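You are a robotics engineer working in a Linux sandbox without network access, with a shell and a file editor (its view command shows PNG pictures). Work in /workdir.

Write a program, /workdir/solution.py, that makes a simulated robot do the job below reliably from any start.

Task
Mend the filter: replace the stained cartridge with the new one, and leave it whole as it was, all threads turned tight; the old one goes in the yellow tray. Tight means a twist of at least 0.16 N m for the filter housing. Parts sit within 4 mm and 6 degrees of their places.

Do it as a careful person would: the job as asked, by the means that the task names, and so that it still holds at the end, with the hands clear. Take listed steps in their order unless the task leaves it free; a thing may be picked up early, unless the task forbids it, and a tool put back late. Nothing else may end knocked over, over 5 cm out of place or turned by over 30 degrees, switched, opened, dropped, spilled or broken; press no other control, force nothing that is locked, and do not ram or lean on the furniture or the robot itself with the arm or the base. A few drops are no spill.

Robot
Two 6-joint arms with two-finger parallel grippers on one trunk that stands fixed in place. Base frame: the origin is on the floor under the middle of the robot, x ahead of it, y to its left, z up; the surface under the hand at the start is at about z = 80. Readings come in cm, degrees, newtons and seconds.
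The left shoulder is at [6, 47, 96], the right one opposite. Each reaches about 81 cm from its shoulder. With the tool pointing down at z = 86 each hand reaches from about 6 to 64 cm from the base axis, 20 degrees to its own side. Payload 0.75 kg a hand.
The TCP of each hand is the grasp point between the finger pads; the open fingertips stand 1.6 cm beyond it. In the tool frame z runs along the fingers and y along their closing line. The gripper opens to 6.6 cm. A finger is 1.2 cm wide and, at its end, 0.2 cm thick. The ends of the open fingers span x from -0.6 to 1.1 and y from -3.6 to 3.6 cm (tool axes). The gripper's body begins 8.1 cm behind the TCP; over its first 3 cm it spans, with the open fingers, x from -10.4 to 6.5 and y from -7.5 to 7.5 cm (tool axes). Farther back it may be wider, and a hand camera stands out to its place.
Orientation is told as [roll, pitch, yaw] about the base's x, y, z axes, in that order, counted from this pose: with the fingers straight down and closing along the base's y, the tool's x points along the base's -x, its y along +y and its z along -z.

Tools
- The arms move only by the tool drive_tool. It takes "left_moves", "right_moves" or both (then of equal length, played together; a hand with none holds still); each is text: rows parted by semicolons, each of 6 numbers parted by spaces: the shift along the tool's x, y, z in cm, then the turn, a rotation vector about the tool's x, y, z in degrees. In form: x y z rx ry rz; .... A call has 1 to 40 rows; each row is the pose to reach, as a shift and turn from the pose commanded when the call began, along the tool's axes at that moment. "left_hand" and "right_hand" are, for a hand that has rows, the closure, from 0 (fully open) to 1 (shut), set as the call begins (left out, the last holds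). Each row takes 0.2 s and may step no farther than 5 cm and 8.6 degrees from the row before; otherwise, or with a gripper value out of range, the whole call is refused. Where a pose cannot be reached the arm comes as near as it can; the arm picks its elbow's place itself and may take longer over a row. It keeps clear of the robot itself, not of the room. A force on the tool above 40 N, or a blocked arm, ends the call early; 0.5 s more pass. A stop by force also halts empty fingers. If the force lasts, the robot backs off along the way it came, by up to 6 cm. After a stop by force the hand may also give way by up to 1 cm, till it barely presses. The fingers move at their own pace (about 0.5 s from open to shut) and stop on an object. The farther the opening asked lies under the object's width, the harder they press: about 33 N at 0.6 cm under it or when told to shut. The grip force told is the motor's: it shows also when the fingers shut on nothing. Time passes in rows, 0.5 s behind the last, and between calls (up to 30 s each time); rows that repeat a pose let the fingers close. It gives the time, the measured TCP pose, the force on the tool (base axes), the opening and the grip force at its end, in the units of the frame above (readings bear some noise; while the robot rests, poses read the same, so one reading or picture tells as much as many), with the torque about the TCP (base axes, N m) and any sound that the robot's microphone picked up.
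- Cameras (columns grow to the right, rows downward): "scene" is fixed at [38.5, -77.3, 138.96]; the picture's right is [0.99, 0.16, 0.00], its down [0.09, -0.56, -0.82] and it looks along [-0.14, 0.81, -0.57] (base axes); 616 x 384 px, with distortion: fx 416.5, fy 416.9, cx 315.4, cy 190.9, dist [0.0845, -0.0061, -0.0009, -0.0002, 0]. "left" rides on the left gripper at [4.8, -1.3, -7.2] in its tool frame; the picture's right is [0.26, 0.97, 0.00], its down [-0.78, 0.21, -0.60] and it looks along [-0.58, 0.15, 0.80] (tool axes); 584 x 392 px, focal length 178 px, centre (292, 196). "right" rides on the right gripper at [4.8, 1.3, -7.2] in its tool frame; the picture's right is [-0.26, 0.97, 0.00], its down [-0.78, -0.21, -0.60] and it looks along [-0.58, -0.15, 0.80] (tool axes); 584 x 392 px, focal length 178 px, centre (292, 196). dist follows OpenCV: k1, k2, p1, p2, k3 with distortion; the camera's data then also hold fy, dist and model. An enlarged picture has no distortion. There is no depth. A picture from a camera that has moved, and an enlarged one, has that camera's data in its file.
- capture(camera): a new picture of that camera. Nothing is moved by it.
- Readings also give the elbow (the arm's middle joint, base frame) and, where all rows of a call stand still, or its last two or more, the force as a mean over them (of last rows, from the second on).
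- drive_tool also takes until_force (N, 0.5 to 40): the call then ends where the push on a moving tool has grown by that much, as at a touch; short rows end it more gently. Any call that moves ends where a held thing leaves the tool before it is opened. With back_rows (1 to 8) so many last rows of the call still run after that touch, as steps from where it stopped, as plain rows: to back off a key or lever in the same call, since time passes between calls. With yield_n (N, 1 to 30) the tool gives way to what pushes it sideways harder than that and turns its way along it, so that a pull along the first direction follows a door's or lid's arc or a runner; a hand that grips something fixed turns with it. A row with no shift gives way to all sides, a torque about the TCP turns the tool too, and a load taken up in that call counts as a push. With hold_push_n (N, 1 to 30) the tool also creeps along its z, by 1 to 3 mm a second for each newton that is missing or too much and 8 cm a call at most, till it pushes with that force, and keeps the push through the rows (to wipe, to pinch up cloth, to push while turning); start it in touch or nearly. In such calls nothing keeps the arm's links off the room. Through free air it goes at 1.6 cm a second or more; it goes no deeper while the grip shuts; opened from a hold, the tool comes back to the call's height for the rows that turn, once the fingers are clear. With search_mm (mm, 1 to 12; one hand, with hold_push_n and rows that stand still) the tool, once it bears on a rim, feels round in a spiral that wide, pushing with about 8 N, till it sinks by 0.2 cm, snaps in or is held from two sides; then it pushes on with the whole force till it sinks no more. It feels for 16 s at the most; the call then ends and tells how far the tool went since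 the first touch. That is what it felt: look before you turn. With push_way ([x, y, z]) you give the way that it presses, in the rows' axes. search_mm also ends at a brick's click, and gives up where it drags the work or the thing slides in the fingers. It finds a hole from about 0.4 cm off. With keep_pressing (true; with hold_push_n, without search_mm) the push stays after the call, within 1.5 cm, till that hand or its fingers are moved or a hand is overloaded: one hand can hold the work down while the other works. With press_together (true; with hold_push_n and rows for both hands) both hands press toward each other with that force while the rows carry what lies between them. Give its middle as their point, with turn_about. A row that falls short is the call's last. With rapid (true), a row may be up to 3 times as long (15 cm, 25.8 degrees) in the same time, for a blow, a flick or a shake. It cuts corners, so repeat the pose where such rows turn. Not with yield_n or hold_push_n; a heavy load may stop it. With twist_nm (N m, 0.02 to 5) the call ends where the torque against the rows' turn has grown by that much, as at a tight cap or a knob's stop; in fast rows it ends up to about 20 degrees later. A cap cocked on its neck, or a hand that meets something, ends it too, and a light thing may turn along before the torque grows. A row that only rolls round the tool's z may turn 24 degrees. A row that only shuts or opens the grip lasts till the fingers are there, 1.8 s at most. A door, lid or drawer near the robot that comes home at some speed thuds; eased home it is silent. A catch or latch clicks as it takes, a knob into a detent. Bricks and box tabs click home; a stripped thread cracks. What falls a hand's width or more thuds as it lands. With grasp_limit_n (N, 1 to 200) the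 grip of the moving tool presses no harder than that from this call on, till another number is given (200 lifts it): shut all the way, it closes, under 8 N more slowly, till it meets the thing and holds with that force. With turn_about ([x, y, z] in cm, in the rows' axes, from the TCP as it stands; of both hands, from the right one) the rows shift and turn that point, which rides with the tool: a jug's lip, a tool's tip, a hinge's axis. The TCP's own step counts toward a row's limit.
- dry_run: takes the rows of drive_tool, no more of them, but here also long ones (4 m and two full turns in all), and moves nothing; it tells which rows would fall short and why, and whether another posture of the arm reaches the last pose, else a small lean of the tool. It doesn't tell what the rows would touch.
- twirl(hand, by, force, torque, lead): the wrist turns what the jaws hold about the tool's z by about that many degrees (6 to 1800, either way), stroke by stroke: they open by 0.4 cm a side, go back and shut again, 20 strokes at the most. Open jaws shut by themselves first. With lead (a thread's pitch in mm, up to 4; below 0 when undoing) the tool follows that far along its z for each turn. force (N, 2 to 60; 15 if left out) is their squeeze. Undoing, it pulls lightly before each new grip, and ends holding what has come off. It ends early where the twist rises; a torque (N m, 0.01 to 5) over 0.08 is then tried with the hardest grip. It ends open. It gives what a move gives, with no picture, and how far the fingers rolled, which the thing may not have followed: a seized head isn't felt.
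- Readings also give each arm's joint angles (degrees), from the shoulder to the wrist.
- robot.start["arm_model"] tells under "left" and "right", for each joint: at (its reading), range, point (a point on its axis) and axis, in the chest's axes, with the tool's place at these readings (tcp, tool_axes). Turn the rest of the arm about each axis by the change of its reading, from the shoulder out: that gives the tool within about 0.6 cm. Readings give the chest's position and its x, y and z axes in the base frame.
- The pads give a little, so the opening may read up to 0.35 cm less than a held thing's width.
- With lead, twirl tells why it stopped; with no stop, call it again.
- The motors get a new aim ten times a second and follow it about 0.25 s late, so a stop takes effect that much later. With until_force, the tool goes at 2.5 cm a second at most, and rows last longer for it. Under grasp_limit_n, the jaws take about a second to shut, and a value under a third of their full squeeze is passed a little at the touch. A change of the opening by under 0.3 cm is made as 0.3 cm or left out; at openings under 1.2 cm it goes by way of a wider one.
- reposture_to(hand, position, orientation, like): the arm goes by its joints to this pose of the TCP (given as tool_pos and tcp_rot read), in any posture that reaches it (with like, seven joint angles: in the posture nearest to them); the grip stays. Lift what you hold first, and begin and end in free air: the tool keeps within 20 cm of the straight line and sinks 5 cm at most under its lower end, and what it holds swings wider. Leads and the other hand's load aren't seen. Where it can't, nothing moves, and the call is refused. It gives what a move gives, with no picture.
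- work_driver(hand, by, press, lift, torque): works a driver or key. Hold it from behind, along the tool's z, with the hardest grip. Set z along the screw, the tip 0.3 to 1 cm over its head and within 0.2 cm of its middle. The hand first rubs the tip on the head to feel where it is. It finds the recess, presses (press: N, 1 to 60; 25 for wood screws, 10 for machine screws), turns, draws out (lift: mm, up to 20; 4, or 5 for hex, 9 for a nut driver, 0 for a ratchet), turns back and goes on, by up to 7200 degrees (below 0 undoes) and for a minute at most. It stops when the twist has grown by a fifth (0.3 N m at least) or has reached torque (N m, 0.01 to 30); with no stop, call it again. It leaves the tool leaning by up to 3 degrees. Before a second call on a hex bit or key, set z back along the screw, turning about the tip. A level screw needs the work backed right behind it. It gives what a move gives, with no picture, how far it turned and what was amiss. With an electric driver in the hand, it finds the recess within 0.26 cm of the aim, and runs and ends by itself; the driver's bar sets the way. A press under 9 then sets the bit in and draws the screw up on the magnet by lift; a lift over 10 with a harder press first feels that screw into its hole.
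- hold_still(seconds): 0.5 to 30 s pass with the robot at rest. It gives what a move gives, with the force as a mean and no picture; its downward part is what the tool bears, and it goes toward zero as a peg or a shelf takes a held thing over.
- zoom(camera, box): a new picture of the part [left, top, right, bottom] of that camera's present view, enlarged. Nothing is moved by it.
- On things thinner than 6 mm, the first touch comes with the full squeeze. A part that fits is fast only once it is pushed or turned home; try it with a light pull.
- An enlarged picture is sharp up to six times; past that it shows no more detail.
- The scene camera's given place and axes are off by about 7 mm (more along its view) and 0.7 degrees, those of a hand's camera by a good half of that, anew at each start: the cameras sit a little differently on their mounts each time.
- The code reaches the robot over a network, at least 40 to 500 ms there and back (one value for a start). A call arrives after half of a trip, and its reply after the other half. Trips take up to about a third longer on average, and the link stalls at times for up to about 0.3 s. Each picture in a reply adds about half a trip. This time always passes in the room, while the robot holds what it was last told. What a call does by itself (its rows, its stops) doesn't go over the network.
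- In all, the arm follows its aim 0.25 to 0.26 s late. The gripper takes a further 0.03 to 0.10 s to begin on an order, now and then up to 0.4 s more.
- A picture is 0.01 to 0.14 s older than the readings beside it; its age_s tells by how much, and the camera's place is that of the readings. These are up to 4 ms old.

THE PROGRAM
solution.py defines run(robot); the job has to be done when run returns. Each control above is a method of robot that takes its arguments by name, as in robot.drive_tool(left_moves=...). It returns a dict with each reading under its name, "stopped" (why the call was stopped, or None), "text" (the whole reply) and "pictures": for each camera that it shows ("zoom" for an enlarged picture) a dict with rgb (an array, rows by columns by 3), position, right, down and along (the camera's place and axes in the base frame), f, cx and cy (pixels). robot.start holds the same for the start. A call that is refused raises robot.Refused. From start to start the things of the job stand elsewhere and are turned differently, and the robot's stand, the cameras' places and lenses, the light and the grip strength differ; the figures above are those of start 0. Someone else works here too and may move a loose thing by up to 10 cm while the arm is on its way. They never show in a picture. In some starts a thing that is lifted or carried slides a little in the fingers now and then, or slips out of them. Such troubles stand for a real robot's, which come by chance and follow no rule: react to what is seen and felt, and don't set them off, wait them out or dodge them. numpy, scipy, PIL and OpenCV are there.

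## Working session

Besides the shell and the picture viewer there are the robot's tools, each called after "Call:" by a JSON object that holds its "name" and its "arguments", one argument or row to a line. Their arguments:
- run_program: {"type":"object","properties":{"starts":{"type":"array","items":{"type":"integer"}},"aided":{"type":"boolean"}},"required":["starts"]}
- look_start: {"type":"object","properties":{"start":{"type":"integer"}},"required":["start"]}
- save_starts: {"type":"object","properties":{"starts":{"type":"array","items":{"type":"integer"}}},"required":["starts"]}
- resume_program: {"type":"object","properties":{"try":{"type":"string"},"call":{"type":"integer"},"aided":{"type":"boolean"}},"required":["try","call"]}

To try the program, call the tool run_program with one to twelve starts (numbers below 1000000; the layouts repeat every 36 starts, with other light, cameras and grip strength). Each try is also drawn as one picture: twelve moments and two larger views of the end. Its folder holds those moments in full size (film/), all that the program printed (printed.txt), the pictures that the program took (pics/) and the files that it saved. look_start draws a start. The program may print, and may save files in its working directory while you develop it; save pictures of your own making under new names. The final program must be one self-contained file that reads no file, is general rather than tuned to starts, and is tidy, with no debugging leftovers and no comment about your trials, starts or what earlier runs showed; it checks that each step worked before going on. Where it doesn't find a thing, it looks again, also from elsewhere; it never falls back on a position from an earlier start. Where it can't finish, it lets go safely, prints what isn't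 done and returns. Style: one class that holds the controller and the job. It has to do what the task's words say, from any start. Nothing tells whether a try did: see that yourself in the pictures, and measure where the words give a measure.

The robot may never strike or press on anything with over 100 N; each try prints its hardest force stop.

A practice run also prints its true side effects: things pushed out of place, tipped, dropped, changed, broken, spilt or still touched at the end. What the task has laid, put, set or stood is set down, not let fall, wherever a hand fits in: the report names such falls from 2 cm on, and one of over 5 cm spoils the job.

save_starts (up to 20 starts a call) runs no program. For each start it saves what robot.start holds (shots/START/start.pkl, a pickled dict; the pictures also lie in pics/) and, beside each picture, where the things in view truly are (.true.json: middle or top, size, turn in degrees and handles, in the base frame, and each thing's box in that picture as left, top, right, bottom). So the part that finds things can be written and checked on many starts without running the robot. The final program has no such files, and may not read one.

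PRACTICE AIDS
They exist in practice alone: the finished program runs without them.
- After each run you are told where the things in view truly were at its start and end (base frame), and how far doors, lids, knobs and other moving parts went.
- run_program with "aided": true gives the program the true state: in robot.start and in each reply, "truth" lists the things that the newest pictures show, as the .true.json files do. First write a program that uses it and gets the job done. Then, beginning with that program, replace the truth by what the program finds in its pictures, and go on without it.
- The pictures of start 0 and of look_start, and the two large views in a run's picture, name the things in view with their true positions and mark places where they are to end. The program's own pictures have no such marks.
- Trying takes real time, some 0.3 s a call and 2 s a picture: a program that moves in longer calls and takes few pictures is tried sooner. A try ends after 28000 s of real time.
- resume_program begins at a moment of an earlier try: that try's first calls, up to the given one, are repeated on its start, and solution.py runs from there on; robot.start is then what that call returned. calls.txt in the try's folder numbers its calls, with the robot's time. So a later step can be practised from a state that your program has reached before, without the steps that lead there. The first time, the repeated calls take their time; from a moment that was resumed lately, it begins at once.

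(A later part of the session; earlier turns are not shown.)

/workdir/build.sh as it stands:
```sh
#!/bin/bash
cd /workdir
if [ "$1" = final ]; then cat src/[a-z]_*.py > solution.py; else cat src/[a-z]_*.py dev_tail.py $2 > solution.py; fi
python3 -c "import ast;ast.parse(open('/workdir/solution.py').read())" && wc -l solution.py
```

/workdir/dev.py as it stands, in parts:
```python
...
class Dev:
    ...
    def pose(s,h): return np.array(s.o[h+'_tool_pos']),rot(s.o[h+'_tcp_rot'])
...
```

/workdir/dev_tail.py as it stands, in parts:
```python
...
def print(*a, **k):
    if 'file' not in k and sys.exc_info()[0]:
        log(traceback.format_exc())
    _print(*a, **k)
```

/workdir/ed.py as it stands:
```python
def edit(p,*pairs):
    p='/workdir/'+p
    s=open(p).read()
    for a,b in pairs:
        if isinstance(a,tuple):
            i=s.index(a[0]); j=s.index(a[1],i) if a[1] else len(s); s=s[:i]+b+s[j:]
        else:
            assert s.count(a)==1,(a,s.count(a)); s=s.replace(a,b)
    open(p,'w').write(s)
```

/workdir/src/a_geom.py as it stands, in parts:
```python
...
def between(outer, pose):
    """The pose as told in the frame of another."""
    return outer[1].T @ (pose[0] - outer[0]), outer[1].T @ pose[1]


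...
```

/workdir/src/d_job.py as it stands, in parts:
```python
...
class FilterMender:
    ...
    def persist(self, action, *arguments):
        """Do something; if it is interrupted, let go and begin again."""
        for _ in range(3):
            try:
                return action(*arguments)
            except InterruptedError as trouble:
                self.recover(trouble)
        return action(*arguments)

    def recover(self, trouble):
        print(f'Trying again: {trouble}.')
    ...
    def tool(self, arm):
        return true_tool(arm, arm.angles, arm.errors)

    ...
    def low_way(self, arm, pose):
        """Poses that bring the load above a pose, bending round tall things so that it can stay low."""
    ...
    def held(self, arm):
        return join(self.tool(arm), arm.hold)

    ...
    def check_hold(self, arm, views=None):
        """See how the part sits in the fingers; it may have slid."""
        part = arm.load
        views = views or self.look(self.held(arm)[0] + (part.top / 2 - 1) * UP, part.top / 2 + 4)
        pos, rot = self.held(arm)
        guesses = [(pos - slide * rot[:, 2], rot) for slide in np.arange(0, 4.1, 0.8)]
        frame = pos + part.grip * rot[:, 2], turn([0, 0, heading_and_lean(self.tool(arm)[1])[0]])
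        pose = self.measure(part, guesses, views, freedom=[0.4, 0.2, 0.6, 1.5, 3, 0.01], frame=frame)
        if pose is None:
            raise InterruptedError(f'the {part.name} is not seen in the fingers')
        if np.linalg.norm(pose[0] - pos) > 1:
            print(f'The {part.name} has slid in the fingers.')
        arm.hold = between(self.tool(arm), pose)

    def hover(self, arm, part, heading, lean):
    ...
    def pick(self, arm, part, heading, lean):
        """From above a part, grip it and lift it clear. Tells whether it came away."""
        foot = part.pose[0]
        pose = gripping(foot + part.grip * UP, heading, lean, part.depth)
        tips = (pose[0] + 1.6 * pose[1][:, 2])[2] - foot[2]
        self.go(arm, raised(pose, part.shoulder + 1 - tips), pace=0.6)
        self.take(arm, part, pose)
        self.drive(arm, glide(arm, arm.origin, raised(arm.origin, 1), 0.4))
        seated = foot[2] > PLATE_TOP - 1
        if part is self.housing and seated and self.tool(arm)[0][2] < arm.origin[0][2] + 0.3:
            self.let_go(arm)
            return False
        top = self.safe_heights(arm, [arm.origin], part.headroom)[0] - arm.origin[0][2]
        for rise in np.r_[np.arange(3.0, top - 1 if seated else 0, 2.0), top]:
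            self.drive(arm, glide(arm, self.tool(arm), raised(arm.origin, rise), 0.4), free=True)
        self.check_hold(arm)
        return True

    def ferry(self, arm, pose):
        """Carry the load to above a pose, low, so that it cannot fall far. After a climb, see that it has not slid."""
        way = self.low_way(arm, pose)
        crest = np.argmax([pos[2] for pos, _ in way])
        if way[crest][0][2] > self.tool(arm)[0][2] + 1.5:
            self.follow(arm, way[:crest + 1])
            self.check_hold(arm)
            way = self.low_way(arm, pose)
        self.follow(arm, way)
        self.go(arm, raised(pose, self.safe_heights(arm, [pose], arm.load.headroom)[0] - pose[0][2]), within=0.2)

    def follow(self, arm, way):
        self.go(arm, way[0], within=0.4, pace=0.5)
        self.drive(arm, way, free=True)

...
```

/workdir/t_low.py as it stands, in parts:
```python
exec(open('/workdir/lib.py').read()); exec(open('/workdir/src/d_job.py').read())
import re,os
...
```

Call:
{"name": "run_program", "arguments": {
  "starts": [14404,100830,120,17,3],
  "aided": true
}}

```text
start 14404: the program ran to its end; ended at 747 s after 434 calls; force stops 0; side effects: none; picture: runs/046_start14404/film.png
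truly, at the start (base frame, cm): cartridge middle [41.1, 7.5, 84.6], turned -52.0 degrees; filter housing middle [36.5, -5.0, 90.0], turned -90.0 degrees; stained cartridge middle [36.5, -5.0, 88.8], turned -90.0 degrees; scrap top [35.0, -27.5, 80.4], turned -88.0 degrees; yellow tray middle [35.0, -27.5, 81.1], turned -88.0 degrees; water filter base middle [36.5, -8.8, 87.0], turned -90.0 degrees; rice cooker heat dial middle [59.3, -18.8, 85.2], turned to 210.0 degrees (shut 210.0, open 0.0); mug middle [54.0, -36.0, 84.7], turned -120.0 degrees; small sauce bowl middle [54.5, -7.0, 82.5], turned -120.0 degrees; rice cooker lid middle [72.3, -20.2, 101.5], turned -96.0 degrees; pepper mill's head middle [65.0, 0.0, 94.7], turned to 0.0 degrees (shut 0.0, open 360.0); dial middle [55.0, 4.0, 84.8], turned to 0.0 degrees (shut 0.0, open 355.0); kitchen timer middle [55.0, 4.0, 81.7], turned -100.0 degrees; small rice bowl middle [43.2, 34.0, 82.8], turned -100.0 degrees; rice cooker middle [72.3, -20.2, 89.5], turned -96.0 degrees; pepper mill middle [65.0, 0.0, 86.1], turned -90.0 degrees
truly, at the end (base frame, cm): cartridge middle [36.5, -5.0, 88.8], turned -63.0 degrees; filter housing middle [36.5, -5.0, 90.0], turned 46.0 degrees; stained cartridge middle [34.8, -26.8, 85.0], turned -138.0 degrees; scrap top [35.0, -27.5, 80.4], turned -88.0 degrees; yellow tray middle [35.0, -27.5, 81.1], turned -88.0 degrees; water filter base middle [36.5, -8.8, 87.0], turned -90.0 degrees; small rice bowl middle [43.2, 34.0, 82.8], turned -100.0 degrees; dial middle [55.0, 4.0, 84.8], turned to 0.0 degrees (shut 0.0, open 355.0); ginger root middle [53.5, 12.0, 81.1], turned -10.0 degrees; kitchen timer middle [55.0, 4.0, 81.7], turned -100.0 degrees; mug middle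 [54.0, -36.0, 84.7], turned -120.0 degrees; induction plate heat dial middle [56.4, 29.0, 83.7], turned to 210.0 degrees (shut 210.0, open 0.0); small sauce bowl middle [54.5, -7.0, 82.5], turned -120.0 degrees; rice cooker heat dial middle [59.3, -18.8, 85.2], turned to 210.0 degrees (shut 210.0, open 0.0); pepper mill's head middle [65.0, 0.0, 94.7], turned to 0.0 degrees (shut 0.0, open 360.0); striped tea towel middle [36.1, -54.7, 80.1], its own corners [[24.8, -41.2, 80.1], [24.4, -67.0, 80.1], [46.6, -67.7, 80.3], [47.1, -42.0, 80.1]], 100% lying open
truly, parts that move: rice cooker heat dial turns from 210 (shut) to 0 (open) degrees: 210 at the start, 210 to 210 on the way, 210 at the end; pepper mill's head turns from 0 (shut) to 360 (open) degrees: 0 at the start, 0 to 0 on the way, 0 at the end; dial turns from 0 (shut) to 355 (open) degrees: 0 at the start, 0 to 0 on the way, 0 at the end; induction plate heat dial turns from 210 (shut) to 0 (open) degrees: 210 at the start, 210 to 210 on the way, 210 at the end; kettle switch turns from 0 (shut) to 14 (open) degrees: 0 at the start, 0 to 0 on the way, 0 at the end
The stained cartridge has slid in the fingers.
The housing is down on its seat, tightened with about 0.55 N m.
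The filter is mended.

start 100830: the program ran to its end; ended at 856 s after 417 calls; force stops 0; side effects: none; picture: runs/046_start100830/film.png
truly, at the start (base frame, cm): cartridge middle [44.1, 25.7, 84.6], turned -103.0 degrees; filter housing middle [46.5, 10.0, 90.0], turned -90.0 degrees; stained cartridge middle [46.5, 10.0, 88.8], turned -90.0 degrees; scrap top [45.0, -12.5, 80.4], turned -88.0 degrees; yellow tray middle [45.0, -12.5, 81.1], turned -88.0 degrees; water filter base middle [46.5, 6.2, 87.0], turned -90.0 degrees; dial middle [65.0, 19.0, 84.8], turned to 0.0 degrees (shut 0.0, open 355.0); small rice bowl middle [53.2, 49.0, 82.8], turned -100.0 degrees; ginger root middle [63.5, 27.0, 81.1], turned -10.0 degrees; kitchen timer middle [65.0, 19.0, 81.7], turned -100.0 degrees; small sauce bowl middle [64.5, 8.0, 82.5], turned -120.0 degrees; pepper mill's head middle [75.0, 15.0, 94.7], turned to 0.0 degrees (shut 0.0, open 360.0)
truly, at the end (base frame, cm): cartridge middle [46.5, 10.0, 88.8], turned -131.0 degrees; filter housing middle [46.5, 10.0, 90.0], turned -18.0 degrees; stained cartridge middle [45.0, -12.7, 85.0], turned -39.0 degrees; scrap top [45.0, -12.5, 80.4], turned -88.0 degrees; yellow tray middle [45.0, -12.5, 81.1], turned -88.0 degrees; water filter base middle [46.5, 6.2, 87.0], turned -90.0 degrees; mug middle [64.0, -21.0, 84.7], turned -120.0 degrees; dial middle [65.0, 19.0, 84.8], turned to 0.0 degrees (shut 0.0, open 355.0); rice cooker heat dial middle [69.3, -3.8, 85.2], turned to 210.0 degrees (shut 210.0, open 0.0); small sauce bowl middle [64.5, 8.0, 82.5], turned -120.0 degrees; small rice bowl middle [53.2, 49.0, 82.8], turned -100.0 degrees; ginger root middle [63.5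, 27.0, 81.1], turned -10.0 degrees; kitchen timer middle [65.0, 19.0, 81.7], turned -100.0 degrees; striped tea towel middle [46.1, -39.7, 80.1], its own corners [[34.8, -26.3, 80.1], [34.4, -52.0, 80.1], [56.6, -52.7, 80.3], [57.1, -27.0, 80.1]], 100% lying open; induction plate heat dial middle [66.4, 44.0, 83.7], turned to 210.0 degrees (shut 210.0, open 0.0)
truly, parts that move: dial turns from 0 (shut) to 355 (open) degrees: 0 at the start, 0 to 0 on the way, 0 at the end; pepper mill's head turns from 0 (shut) to 360 (open) degrees: 0 at the start, 0 to 0 on the way, 0 at the end; induction plate heat dial turns from 210 (shut) to 0 (open) degrees: 210 at the start, 210 to 210 on the way, 210 at the end; rice cooker heat dial turns from 210 (shut) to 0 (open) degrees: 210 at the start, 210 to 210 on the way, 210 at the end; kettle switch turns from 0 (shut) to 14 (open) degrees: 0 at the start, 0 to 0 on the way, 0 at the end
The new cartridge has slid in the fingers.
The housing is down on its seat, tightened with about 0.48 N m.
The filter is mended.

start 120: the program ran to its end; ended at 770 s after 419 calls; force stops 0; side effects: none; picture: runs/046_start120/film.png
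truly, at the start (base frame, cm): cartridge middle [44.1, 27.5, 84.6], turned -12.0 degrees; filter housing middle [41.5, 10.0, 90.0], turned -90.0 degrees; stained cartridge middle [41.5, 10.0, 88.8], turned -90.0 degrees; scrap top [40.0, -12.5, 80.4], turned -88.0 degrees; yellow tray middle [40.0, -12.5, 81.1], turned -88.0 degrees; water filter base middle [41.5, 6.2, 87.0], turned -90.0 degrees; mug middle [59.0, -21.0, 84.7], turned -120.0 degrees; striped tea towel middle [41.1, -39.7, 80.1], its own corners [[29.8, -26.2, 80.1], [29.4, -52.0, 80.1], [51.6, -52.7, 80.3], [52.1, -27.0, 80.1]], 100% lying open; rice cooker heat dial middle [64.3, -3.8, 85.2], turned to 210.0 degrees (shut 210.0, open 0.0); dial middle [60.0, 19.0, 84.8], turned to 0.0 degrees (shut 0.0, open 355.0); small sauce bowl middle [59.5, 8.0, 82.5], turned -120.0 degrees; kitchen timer middle [60.0, 19.0, 81.7], turned -100.0 degrees; ginger root middle [58.5, 27.0, 81.1], turned -10.0 degrees
truly, at the end (base frame, cm): cartridge middle [41.6, 10.0, 88.8], turned -59.0 degrees; filter housing middle [41.6, 10.0, 90.0], turned -34.0 degrees; stained cartridge middle [40.1, -12.9, 85.0], turned -20.0 degrees; scrap top [40.0, -12.5, 80.4], turned -88.0 degrees; yellow tray middle [40.0, -12.5, 81.1], turned -88.0 degrees; water filter base middle [41.5, 6.2, 87.0], turned -91.0 degrees; mug middle [59.0, -21.0, 84.7], turned -120.0 degrees; rice cooker heat dial middle [64.3, -3.8, 85.2], turned to 210.0 degrees (shut 210.0, open 0.0); dial middle [60.0, 19.0, 84.8], turned to 0.0 degrees (shut 0.0, open 355.0); small sauce bowl middle [59.5, 8.0, 82.5], turned -120.0 degrees; small rice bowl middle [48.2, 49.0, 82.8], turned -100.0 degrees; ginger root middle [58.5, 27.0, 81.1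], turned -10.0 degrees; kitchen timer middle [60.0, 19.0, 81.7], turned -100.0 degrees; striped tea towel middle [41.1, -39.7, 80.1], its own corners [[29.8, -26.2, 80.1], [29.4, -52.0, 80.1], [51.6, -52.7, 80.3], [52.1, -27.0, 80.1]], 100% lying open; induction plate heat dial middle [61.4, 44.0, 83.7], turned to 210.0 degrees (shut 210.0, open 0.0); pepper mill's head middle [70.0, 15.0, 94.7], turned to 0.0 degrees (shut 0.0, open 360.0)
truly, parts that move: rice cooker heat dial turns from 210 (shut) to 0 (open) degrees: 210 at the start, 210 to 210 on the way, 210 at the end; dial turns from 0 (shut) to 355 (open) degrees: 0 at the start, 0 to 0 on the way, 0 at the end; pepper mill's head turns from 0 (shut) to 360 (open) degrees: 0 at the start, 0 to 0 on the way, 0 at the end; induction plate heat dial turns from 210 (shut) to 0 (open) degrees: 210 at the start, 210 to 210 on the way, 210 at the end; kettle switch turns from 0 (shut) to 14 (open) degrees: 0 at the start, 0 to 0 on the way, 0 at the end; kettle lid turns from 0 (shut) to 82 (open) degrees: -0 at the start, -0 to -0 on the way, -0 at the end
The housing has slid in the fingers.
The housing is down on its seat, tightened with about 0.60 N m.
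The filter is mended.

start 17: the program ran to its end; ended at 742 s after 406 calls; force stops 0; side effects: none; picture: runs/046_start17/film.png
truly, at the start (base frame, cm): cartridge middle [43.9, 8.5, 84.6], turned 154.0 degrees; filter housing middle [36.5, -5.0, 90.0], turned -90.0 degrees; stained cartridge middle [36.5, -5.0, 88.8], turned -90.0 degrees; scrap top [35.0, -27.5, 80.4], turned -88.0 degrees; yellow tray middle [35.0, -27.5, 81.1], turned -88.0 degrees; water filter base middle [36.5, -8.8, 87.0], turned -90.0 degrees; mug middle [54.0, -36.0, 84.7], turned -120.0 degrees; rice cooker heat dial middle [59.3, -18.8, 85.2], turned to 210.0 degrees (shut 210.0, open 0.0); dial middle [55.0, 4.0, 84.8], turned to 0.0 degrees (shut 0.0, open 355.0); ginger root middle [53.5, 12.0, 81.1], turned -10.0 degrees; kitchen timer middle [55.0, 4.0, 81.7], turned -100.0 degrees; small sauce bowl middle [54.5, -7.0, 82.5], turned -120.0 degrees; small rice bowl middle [43.2, 34.0, 82.8], turned -100.0 degrees; rice cooker lid middle [72.3, -20.1, 101.5], turned -96.0 degrees; pepper mill's head middle [65.0, 0.0, 94.7], turned to 0.0 degrees (shut 0.0, open 360.0); striped tea towel middle [36.1, -54.7, 80.1], its own corners [[24.8, -41.2, 80.1], [24.4, -67.0, 80.1], [46.6, -67.7, 80.3], [47.1, -41.9, 80.1]], 100% lying open
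truly, at the end (base frame, cm): cartridge middle [36.5, -5.0, 88.8], turned 127.0 degrees; filter housing middle [36.5, -5.0, 90.0], turned -26.0 degrees; stained cartridge middle [35.3, -27.4, 85.0], turned -130.0 degrees; scrap top [35.0, -27.5, 80.4], turned -88.0 degrees; yellow tray middle [35.0, -27.5, 81.1], turned -88.0 degrees; water filter base middle [36.5, -8.8, 87.0], turned -90.0 degrees; small rice bowl middle [43.2, 34.0, 82.8], turned -100.0 degrees; dial middle [55.0, 4.0, 84.8], turned to 0.0 degrees (shut 0.0, open 355.0); ginger root middle [53.5, 12.0, 81.1], turned -10.0 degrees; kitchen timer middle [55.0, 4.0, 81.7], turned -100.0 degrees; mug middle [54.0, -36.0, 84.7], turned -120.0 degrees; rice cooker heat dial middle [59.3, -18.8, 85.2], turned to 210.0 degrees (shut 210.0, open 0.0); small sauce bowl middle [54.5, -7.0, 82.5], turned -120.0 degrees; induction plate heat dial middle [56.4, 29.0, 83.7], turned to 210.0 degrees (shut 210.0, open 0.0); striped tea towel middle [36.1, -54.7, 80.1], its own corners [[24.8, -41.2, 80.1], [24.4, -67.0, 80.1], [46.6, -67.7, 80.3], [47.1, -41.9, 80.1]], 100% lying open; pepper mill's head middle [65.0, 0.0, 94.7], turned to 0.0 degrees (shut 0.0, open 360.0)
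truly, parts that move: rice cooker heat dial turns from 210 (shut) to 0 (open) degrees: 210 at the start, 210 to 210 on the way, 210 at the end; dial turns from 0 (shut) to 355 (open) degrees: 0 at the start, 0 to 0 on the way, 0 at the end; pepper mill's head turns from 0 (shut) to 360 (open) degrees: 0 at the start, 0 to 0 on the way, 0 at the end; induction plate heat dial turns from 210 (shut) to 0 (open) degrees: 210 at the start, 210 to 210 on the way, 210 at the end; kettle switch turns from 0 (shut) to 14 (open) degrees: 0 at the start, 0 to 0 on the way, 0 at the end
The new cartridge has slid in the fingers.
The housing is down on its seat, tightened with about 0.48 N m.
The filter is mended.

start 3: the program ran to its end; ended at 747 s after 410 calls; force stops 0; side effects: none; picture: runs/046_start3/film.png
truly, at the start (base frame, cm): cartridge middle [38.3, 29.8, 84.6], turned -128.0 degrees; filter housing middle [36.5, 10.0, 90.0], turned -90.0 degrees; stained cartridge middle [36.5, 10.0, 88.8], turned -90.0 degrees; scrap top [35.0, -12.5, 80.4], turned -88.0 degrees; yellow tray middle [35.0, -12.5, 81.1], turned -88.0 degrees; water filter base middle [36.5, 6.2, 87.0], turned -90.0 degrees; dial middle [55.0, 19.0, 84.8], turned to 0.0 degrees (shut 0.0, open 355.0); small rice bowl middle [43.2, 49.0, 82.8], turned -100.0 degrees; ginger root middle [53.5, 27.0, 81.1], turned -10.0 degrees; pepper mill's head middle [65.0, 15.0, 94.7], turned to 0.0 degrees (shut 0.0, open 360.0); induction plate heat dial middle [56.4, 44.0, 83.7], turned to 210.0 degrees (shut 210.0, open 0.0); kitchen timer middle [55.0, 19.0, 81.7], turned -100.0 degrees; mug middle [54.0, -21.0, 84.7], turned -120.0 degrees; rice cooker heat dial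 middle [59.3, -3.8, 85.2], turned to 210.0 degrees (shut 210.0, open 0.0); small sauce bowl middle [54.5, 8.0, 82.5], turned -120.0 degrees; pepper mill middle [65.0, 15.0, 86.1], turned -90.0 degrees
truly, at the end (base frame, cm): cartridge middle [36.6, 10.0, 88.8], turned 140.0 degrees; filter housing middle [36.5, 10.0, 90.0], turned -14.0 degrees; stained cartridge middle [35.1, -12.6, 85.0], turned -138.0 degrees; scrap top [35.0, -12.5, 80.4], turned -88.0 degrees; yellow tray middle [35.0, -12.5, 81.1], turned -88.0 degrees; water filter base middle [36.5, 6.2, 87.0], turned -90.0 degrees; mug middle [54.0, -21.0, 84.7], turned -120.0 degrees; small rice bowl middle [43.2, 49.0, 82.8], turned -100.0 degrees; dial middle [55.0, 19.0, 84.8], turned to 0.0 degrees (shut 0.0, open 355.0); rice cooker heat dial middle [59.3, -3.8, 85.2], turned to 210.0 degrees (shut 210.0, open 0.0); ginger root middle [53.5, 27.0, 81.1], turned -10.0 degrees; small sauce bowl middle [54.5, 8.0, 82.5], turned -120.0 degrees; kitchen timer middle [55.0, 19.0, 81.7], turned -100.0 degrees; striped tea towel middle [36.1, -39.7, 80.1], its own corners [[24.8, -26.2, 80.1], [24.4, -52.0, 80.1], [46.6, -52.7, 80.3], [47.1, -26.9, 80.1]], 100% lying open; induction plate heat dial middle [56.4, 44.0, 83.7], turned to 210.0 degrees (shut 210.0, open 0.0); pepper mill's head middle [65.0, 15.0, 94.7], turned to 0.0 degrees (shut 0.0, open 360.0)
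truly, parts that move: dial turns from 0 (shut) to 355 (open) degrees: 0 at the start, 0 to 0 on the way, 0 at the end; pepper mill's head turns from 0 (shut) to 360 (open) degrees: 0 at the start, 0 to 0 on the way, 0 at the end; induction plate heat dial turns from 210 (shut) to 0 (open) degrees: 210 at the start, 210 to 210 on the way, 210 at the end; rice cooker heat dial turns from 210 (shut) to 0 (open) degrees: 210 at the start, 210 to 210 on the way, 210 at the end; kettle lid turns from 0 (shut) to 82 (open) degrees: -0 at the start, -0 to -0 on the way, -0 at the end; kettle switch turns from 0 (shut) to 14 (open) degrees: 0 at the start, 0 to 0 on the way, 0 at the end
The housing is down on its seat, tightened with about 0.59 N m.
The filter is mended.
```

```bash
cd /workdir; for d in runs/046_*; do echo "-- $d"; grep -E "!!|NONE|FAILED|Error" $d/log.txt | cut -c1-130 | head -4; grep " boss " $d/log.txt | cut -c1-120; done; awk '/choose stained/,/choose housing/' runs/046_start14404/log.txt | grep -v " fix " | cut -c1-150 | head -48
```

```text
-- runs/046_start100830
[243 t510] m30 boss OK [46.28 10.2  83.  ] ax [0. 0.] [0.79 1.   0.43] T [46.5, 6.2] z80.0 yaw-90.0 tilt0
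-- runs/046_start120
[246 t462] m29 boss OK [41.58 10.24 83.  ] ax [0. 0.] [0.38 1.   0.45] T [41.5, 6.2] z80.0 yaw-90.0 tilt0
-- runs/046_start14404
[241 t422] m30 boss OK [36.54 -5.19 83.  ] ax [0. 0.] [0.13 1.   0.42] T [36.5, -8.8] z80.0 yaw-90.0 tilt0
-- runs/046_start17
[222 t418] m29 boss OK [36.17 -4.91 83.  ] ax [0. 0.] [0.88 0.96 0.36] T [36.5, -8.8] z80.0 yaw-90.0 tilt0
-- runs/046_start3
[240 t448] m29 boss OK [36.49 10.11 83.  ] ax [0. 0.] [0.56 1.   0.46] T [36.5, 6.2] z80.0 yaw-90.0 tilt0
[162 t310] == choose stained cartridge right 40 [ 35.03 -27.56  80.4 ]
[163 t313]   go r [ 48.02 -24.12 101.  ] [78. 10.] n 1 err [-0.12  0.08  0.11] 0.12 F [-1.1, 0.5, -0.6]
[165 t319]   go r [ 36.02  -5.2  101.  ] [ 4. 40.] n 2 err [-0.01 -0.07 -0.07] 0.34 F [-0.4, -0.4, -0.9]
[166 t321]   go r [36.02 -5.2  97.14] [ 4. 40.] n 1 err [0.07 0.12 0.21] 0.60 F [0.7, 1.1, 0.1]
[169 t321] m19 stained cartridge OK [36.5  -5.14 84.15] ax [-0.  0.] [0.02 0.75 0.96] T [36.5, -5.0] z84.2 yaw-90.0 tilt0
[172 t326]   go r [36.05 -5.17 95.58] [ 4. 40.] n 3 err [0.06 0.03 0.05] 0.17 F [0.4, 0.4, 0.2]
[175 t332]   go r [36.05 -5.17 90.09] [ 4. 40.] n 3 err [-0.03 -0.06  0.  ] 0.32 F [-0.1, -2.4, -0.5]
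[176 t334]   jaws 1.0 4.01 22.2 moved [0.03 0.04 0.02] F [0.9, -0.8, -0.7] T [0.0, 0.04, 0.03]
[178 t337]     dr r [36.05 -5.19 91.11] err [-0.04  0.   -0.18] [ 0.08  0.2  -0.21] F [1.4, 2.0, -0.7] T [-0.13, 0.03, -0.04] w 4.01 tw -0.05
[182 t339] m20 stained cartridge OK [36.62 -5.17 84.18] ax [-0.81  1.1 ] [0.12 1.   0.78] T [36.5, -4.9] z84.2 yaw-100.0 tilt1
[183 t343]   go r [36.13 -5.1  96.49] [ 3. 40.] n 1 err [-0.11  0.03 -0.21] 0.33 F [0.9, 2.1, -1.5]
[187 t344] m21 stained cartridge OK [36.52 -5.22 87.4 ] ax [-1.02  1.41] [0.12 1.   0.77] T [36.4, -4.9] z87.4 yaw-100.0 tilt0
[188 t348]   go r [36.05 -5.16 96.49] [ 3. 40.] n 1 err [-0.04 -0.01  0.  ] 0.08 F [0.5, 1.8, -0.5]
[192 t359]   go r [ 34.69 -27.4   92.81] [-36.  39.] n 2 err [-0.08  0.08  0.02] 0.14 F [1.0, 0.9, -3.3]
[195 t359] m22 stained cartridge OK [ 35.25 -27.71  83.69] ax [-1.93  2.05] [0.05 1.   0.99] T [34.9, -27.3] z83.7 yaw-139.0 tilt1
[195 t359] m23 tray OK [ 35.01 -27.56  80.  ] ax [ 0. -0.] [0.36 0.8  0.68] T [35.0, -27.5] z80.0 yaw-88.0 tilt0
[196 t362]   go r [ 34.67 -27.48  90.71] [-36.  36.] n 1 err [0.05 0.02 0.07] 0.40 F [0.8, 1.7, -2.4]
[199 t362] m24 stained cartridge OK [ 35.09 -27.46  81.54] ax [ 0.02 -0.76] [0.   0.93 1.  ] T [34.8, -27.2] z81.5 yaw-139.0 tilt4
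[200 t365]   go r [ 34.64 -27.4   90.77] [-36.  37.] n 1 err [0.09 0.   0.03] 0.51 F [-0.2, -0.1, -2.9]
[201 t366]     dr r [ 34.64 -27.4   90.44] err [-0.02 -0.08 -0.17] [-0.01  0.16 -0.07] F [-1.8, -2.6, -2.3] T [0.05, 0.03, 0.04] w 3.98 tw -0.02
[202 t368]     dr r [ 34.64 -27.4   90.09] err [ 0.03  0.03 -0.13] [-0.05  0.12 -0.05] F [-0.3, 1.1, -2.3] T [0.06, 0.06, 0.05] w 3.98 tw -0.04
[203 t369]     dr r [ 34.64 -27.4   89.74] err [ 0.07  0.16 -0.06] [0.14 0.01 0.35] F [1.4, 1.3, -1.8] T [0.05, 0.02, 0.04] w 3.98 tw -0.02
[204 t371]     dr r [ 34.64 -27.4   89.39] err [0.07 0.13 0.24] [ 0.21 -0.15  0.27] F [-1.2, 0.0, 2.1] T [-0.05, 0.08, -0.08] w 3.98 tw 0.01
[205 t372]     dr r [ 34.64 -27.4   89.04] err [0.2  0.12 0.61] [ 0.07 -0.66  0.57] F [-1.5, -0.2, 5.8] T [0.0, -0.03, 0.06] w 3.98 tw -0.04
[207 t375]   jaws 0.0 6.56 0.0 moved [0.01 0.   0.01] F [0.8, 1.4, -1.0] T [0.01, 0.0, 0.0]
[208 t377]   go r [ 34.86 -27.28  93.45] [-36.  37.] n 1 err [0.02 0.01 0.33] 0.80 F [1.1, -0.2, -0.3]
[211 t377] m25 stained cartridge OK [ 34.91 -26.92  80.33] ax [-0.  0.] [0.   0.72 0.98] T [34.8, -26.8] z80.4 yaw-138.0 tilt0
[211 t377] == choose new cartridge left 25 [36.47 -5.17 84.2 ]
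[212 t381]   go r [ 34.88 -27.23 101.  ] [-36.  37.] n 1 err [-0.07 -0.11  0.09] 0.50 F [-0.1, -0.2, -1.0]
[214 t388]   go r [ 24.46 -21.66 101.57] [54. 35.] n 2 err [-0.3  -0.16  0.23] 0.83 F [-1.3, -1.3, 0.6]
[215 t391]   go l [ 40.82   7.56 101.  ] [-49.  25.] n 1 err [-0.14  0.07 -0.04] 0.36 F [-1.1, 1.2, -0.3]
[216 t393]   go l [40.82  7.56 92.97] [-49.  25.] n 1 err [-0.08 -0.01 -0.24] 0.47 F [-0.6, 1.2, -1.0]
[220 t393] m26 new cartridge OK [40.99  7.33 79.96] ax [-0. -0.] [0.19 1.   0.83] T [41.1, 7.5] z80.0 yaw-52.0 tilt0
[221 t397]   go l [40.8   7.55 91.61] [-49.  25.] n 1 err [-0.04 -0.02  0.02] 0.11 F [0.6, 0.0, 1.8]
[222 t400]   go l [40.8   7.55 85.99] [-49.  25.] n 1 err [-0.1   0.08 -0.05] 0.38 F [0.2, 1.0, 0.2]
[223 t402]   jaws 1.0 4.01 22.1 moved [ 0.01 -0.    0.01] F [-0.7, -0.2, 0.7] T [0.03, -0.02, 0.05]
[225 t404]     dr l [40.7   7.62 86.96] err [-0.04  0.12 -0.77] [0.63 0.35 0.01] F [2.0, -3.0, -2.4] T [0.05, 0.08, 0.01] w 4.01 tw -0.02
[229 t406] m27 new cartridge OK [41.05  7.46 81.46] ax [-0.04 -0.49] [0.38 0.93 0.8 ] T [41.1, 7.7] z81.5 yaw-52.0 tilt0
[231 t411]   go l [40.81  7.65 88.08] [-49.  24.] n 2 err [-0.02 -0.12 -0.23] 0.37 F [0.8, -1.6, -1.8]
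[235 t414] m28 new cartridge OK [38.   -0.06 87.05] ax [ 0.55 -0.77] [0.29 0.91 0.92] T [38.1, 0.1] z87.1 yaw-58.0 tilt1
[236 t418]   go l [37.86  0.1  91.85] [-55.  24.] n 1 err [-0.05 -0.04 -0.41] 0.36 F [1.4, -2.7, -1.3]
[238 t422]   go l [36.29 -4.89 93.33] [-60.  25.] n 1 err [ 0.    0.06 -0.09] 0.42 F [-0.7, 0.7, -0.6]
[241 t422] m29 new cartridge OK [36.49 -5.12 87.31] ax [0.18 0.04] [0.27 0.84 0.84] T [36.5, -5.0] z87.4 yaw-63.0 tilt0
[241 t422] m30 boss OK [36.54 -5.19 83.  ] ax [0. 0.] [0.13 1.   0.42] T [36.5, -8.8] z80.0 yaw-90.0 tilt0
[242 t425]   go l [36.38 -4.93 92.3 ] [-60.  24.] n 1 err [-0.05 -0.06 -0.16] 0.33 F [0.3, -0.1, -1.2]
[245 t425] m31 new cartridge OK [36.52 -5.24 86.19] ax [ 0.37 -0.67] [0.21 0.89 0.82] T [36.6, -5.1] z86.2 yaw-63.0 tilt1
[253 t437]   go l [36.38 -4.92 92.33] [-60.  25.] n 8 err [ 0.04 -0.02 -0.03] 0.17 F [2.7, -3.6, -0.2]
[254 t438]     dr l [36.38 -4.92 91.96] err [-0.08  0.13 -0.23] [0.54 0.23 0.05] F [-2.2, 3.9, -0.9] T [0.0, 0.01, 0.05] w 4.01 tw -0.05
```

```bash
cd /workdir && for s in 100830 17; do echo "-- $s"; awk '/choose new/,/boss/' runs/046_start$s/log.txt | grep -E "m[0-9]+ |jaws|go l" | tail -9 | cut -c1-140; done; echo -- 120; grep -E "m[0-9]+ housing|choose" runs/046_start120/log.txt | sed -n '10,26p' | cut -c1-140
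```

```text
-- 100830
[225 t485]   go l [43.7  25.78 86.02] [-14.  10.] n 3 err [ 0.04  0.   -0.03] 0.33 F [-0.1, 0.8, -1.3]
[226 t487]   jaws 1.0 4.0 31.7 moved [ 0.03 -0.03  0.03] F [-0.8, 0.0, -0.9] T [-0.05, -0.05, 0.07]
[232 t492] m27 new cartridge OK [43.79 25.67 81.18] ax [0.33 0.36] [0.4  0.97 0.78] T [44.1, 25.6] z81.2 yaw-103.0 tilt0
[233 t497]   go l [43.88 25.67 89.4 ] [-14.  10.] n 1 err [ 0.08 -0.09  0.04] 0.23 F [0.2, -0.3, -1.7]
[237 t501] m28 new cartridge OK [45.37 13.67 87.28] ax [ 0.34 -0.17] [0.7  0.84 0.77] T [45.7, 13.5] z87.3 yaw-125.0 tilt1
[238 t506]   go l [45.45 13.57 94.69] [-36.  10.] n 1 err [ 0.04 -0.01  0.02] 0.06 F [0.4, 1.1, -0.1]
[240 t510]   go l [46.2  10.09 94.69] [-43.  10.] n 1 err [ 0.06  0.08 -0.22] 0.29 F [1.4, -0.4, -2.2]
[243 t510] m29 new cartridge OK [46.19 10.24 87.24] ax [-0.24 -0.27] [0.52 0.93 0.89] T [46.4, 10.1] z87.2 yaw-131.0 tilt0
[243 t510] m30 boss OK [46.28 10.2  83.  ] ax [0. 0.] [0.79 1.   0.43] T [46.5, 6.2] z80.0 yaw-90.0 tilt0
-- 17
[203 t395]   go l [43.31  8.62 85.97] [-31.  25.] n 1 err [-0.09  0.02 -0.08] 0.25 F [-0.8, 1.2, -0.4]
[204 t396]   jaws 1.0 4.0 22.1 moved [0.02 0.01 0.01] F [-1.9, 1.7, 0.7] T [0.06, -0.02, 0.01]
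[210 t401] m26 new cartridge OK [43.48  8.58 81.39] ax [ 0.66 -0.78] [0.74 0.96 0.79] T [43.9, 8.5] z81.4 yaw154.0 tilt1
[211 t405]   go l [43.21  8.67 88.1 ] [-31.  24.] n 1 err [-0.06  0.05 -0.61] 0.56 F [0.0, -0.3, -2.2]
[215 t409] m27 new cartridge OK [38.45 -0.09 84.93] ax [-0.79 -4.69] [0.69 0.98 0.85] T [38.8, -0.5] z84.7 yaw136.0 tilt5
[216 t413]   go l [38.   -0.28 94.3 ] [-51.  24.] n 1 err [-0.04  0.04 -0.53] 0.63 F [0.8, -0.8, -1.2]
[219 t418]   go l [35.89 -4.63 95.46] [-60.  25.] n 2 err [ 0.04  0.01 -0.12] 0.13 F [-0.2, -0.5, -1.8]
[222 t418] m28 new cartridge OK [36.52 -4.65 87.41] ax [-2.48 -3.76] [0.68 0.91 0.86] T [36.7, -5.0] z87.2 yaw128.0 tilt4
[222 t418] m29 boss OK [36.17 -4.91 83.  ] ax [0. 0.] [0.88 0.96 0.36] T [36.5, -8.8] z80.0 yaw-90.0 tilt0
-- 120
[116 t245] == choose housing left 5 [42.5 40.5 80. ]
[121 t253] m14 housing OK [41.57 10.18 83.66] ax [ 0. -0.] [0.48 0.94 0.74] T [41.5, 10.0] z83.6 yaw-9.0 tilt0
[138 t280] m15 housing OK [41.69 10.08 96.44] ax [0.04 0.06] [0.51 0.87 0.68] T [41.6, 9.9] z96.6 yaw-14.0 tilt0
[147 t301] m16 housing OK [42.5  40.62 93.32] ax [ 0.12 -0.04] [0.7  0.71 0.95] T [42.1, 40.5] z93.4 yaw72.0 tilt0
[151 t306] m17 housing OK [42.43 40.54 81.16] ax [-0.06 -0.17] [0.79 0.84 0.78] T [42.1, 40.4] z81.2 yaw72.0 tilt0
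[164 t325] m18 housing OK [42.71 40.41 79.95] ax [-0.  0.] [0.85 0.83 1.  ] T [42.4, 40.3] z80.0 yaw72.0 tilt0
[164 t325] == choose stained cartridge left 45 [ 39.9  -12.22  80.4 ]
[218 t409] == choose new cartridge left 5 [41.59 10.16 84.2 ]
[269 t491] == choose housing left 5 [41.66 10.15 83.6 ]
[276 t503] m32 housing OK [42.71 40.4  79.95] ax [-0.  0.] [0.84 0.8  1.  ] T [42.4, 40.3] z80.0 yaw72.0 tilt0
[285 t520] m33 housing OK [42.73 40.29 91.55] ax [-0.41  0.09] [0.89 0.86 1.  ] T [42.3, 40.2] z91.6 yaw67.0 tilt1
[292 t537] m34 housing OK [41.58 11.75 96.35] ax [0.29 0.  ] [0.56 0.87 0.64] T [41.6, 11.6] z96.5 yaw-14.0 tilt0
[298 t544] m35 housing OK [41.53 10.14 96.43] ax [ 0.31 -0.09] [0.54 0.91 0.64] T [41.5, 10.0] z96.6 yaw-19.0 tilt0
[317 t568] m37 housing OK [41.73 10.22 84.84] ax [ 0.13 -0.13] [0.41 0.85 0.73] T [41.7, 10.0] z84.9 yaw-19.0 tilt0
[331 t587] m38 housing OK [41.64 10.21 83.68] ax [0. 0.] [0.42 0.97 0.79] T [41.6, 10.0] z83.6 yaw-19.0 tilt0
[335 t591] m39 housing OK [41.63 10.21 83.69] ax [0. 0.] [0.34 1.   0.78] T [41.6, 10.0] z83.6 yaw-19.0 tilt0
[340 t600] m40 housing OK [41.62 10.21 83.63] ax [0. 0.] [0.46 0.92 0.77] T [41.6, 10.0] z83.6 yaw-19.0 tilt0
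```

```bash
cd /workdir && cat > /tmp/e3.py <<'EOF'
import sys; sys.path.insert(0,'/workdir')
from ed import edit
edit('src/d_job.py',
 (("        crest = np.argmax([pos[2]", "        self.follow(arm, way)\n"), '''        for _ in range(3):
            rises = np.array([pos[2] for pos, _ in way]) - self.tool(arm)[0][2]
            crests = np.flatnonzero((rises > 1.5) & (np.diff(rises, append=0) < 0.3))
            if crests.size:
                self.follow(arm, way[:crests[0] + 1])
                self.check_hold(arm)
                way = self.low_way(arm, pose)
'''),
 ("""        self.check_hold(arm)
        return True
""", """        if self.check_hold(arm) and self.held(arm)[0][2] < foot[2] + 2.5:
            raise InterruptedError(f'the {part.name} needs a better grip')
        return True
"""),
 ('"""See how the part sits in the fingers; it may have slid."""', '"""See how the part sits in the fingers. Tells whether it has slid."""'),
 ("""        if np.linalg.norm(pose[0] - pos) > 1:
            print(f'The {part.name} has slid in the fingers.')
        arm.hold = between(self.tool(arm), pose)
""", """        arm.hold, slid = between(self.tool(arm), pose), np.linalg.norm(pose[0] - pos) > 1
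        if slid:
            print(f'The {part.name} has slid in the fingers.')
        return slid
"""))
EOF
python /tmp/e3.py && ./build.sh && sed -n '/def ferry/,/def carry/p' src/d_job.py
```

```text
1663 solution.py
    def ferry(self, arm, pose):
        """Carry the load to above a pose, low, so that it cannot fall far. After a climb, see that it has not slid."""
        way = self.low_way(arm, pose)
        for _ in range(3):
            rises = np.array([pos[2] for pos, _ in way]) - self.tool(arm)[0][2]
            crests = np.flatnonzero((rises > 1.5) & (np.diff(rises, append=0) < 0.3))
            if crests.size:
                self.follow(arm, way[:crests[0] + 1])
                self.check_hold(arm)
                way = self.low_way(arm, pose)
        self.follow(arm, way)
        self.go(arm, raised(pose, self.safe_heights(arm, [pose], arm.load.headroom)[0] - pose[0][2]), within=0.2)

    def follow(self, arm, way):
        self.go(arm, way[0], within=0.4, pace=0.5)
        self.drive(arm, way, free=True)

    def carry(self, arm, part, goal, lean):
```

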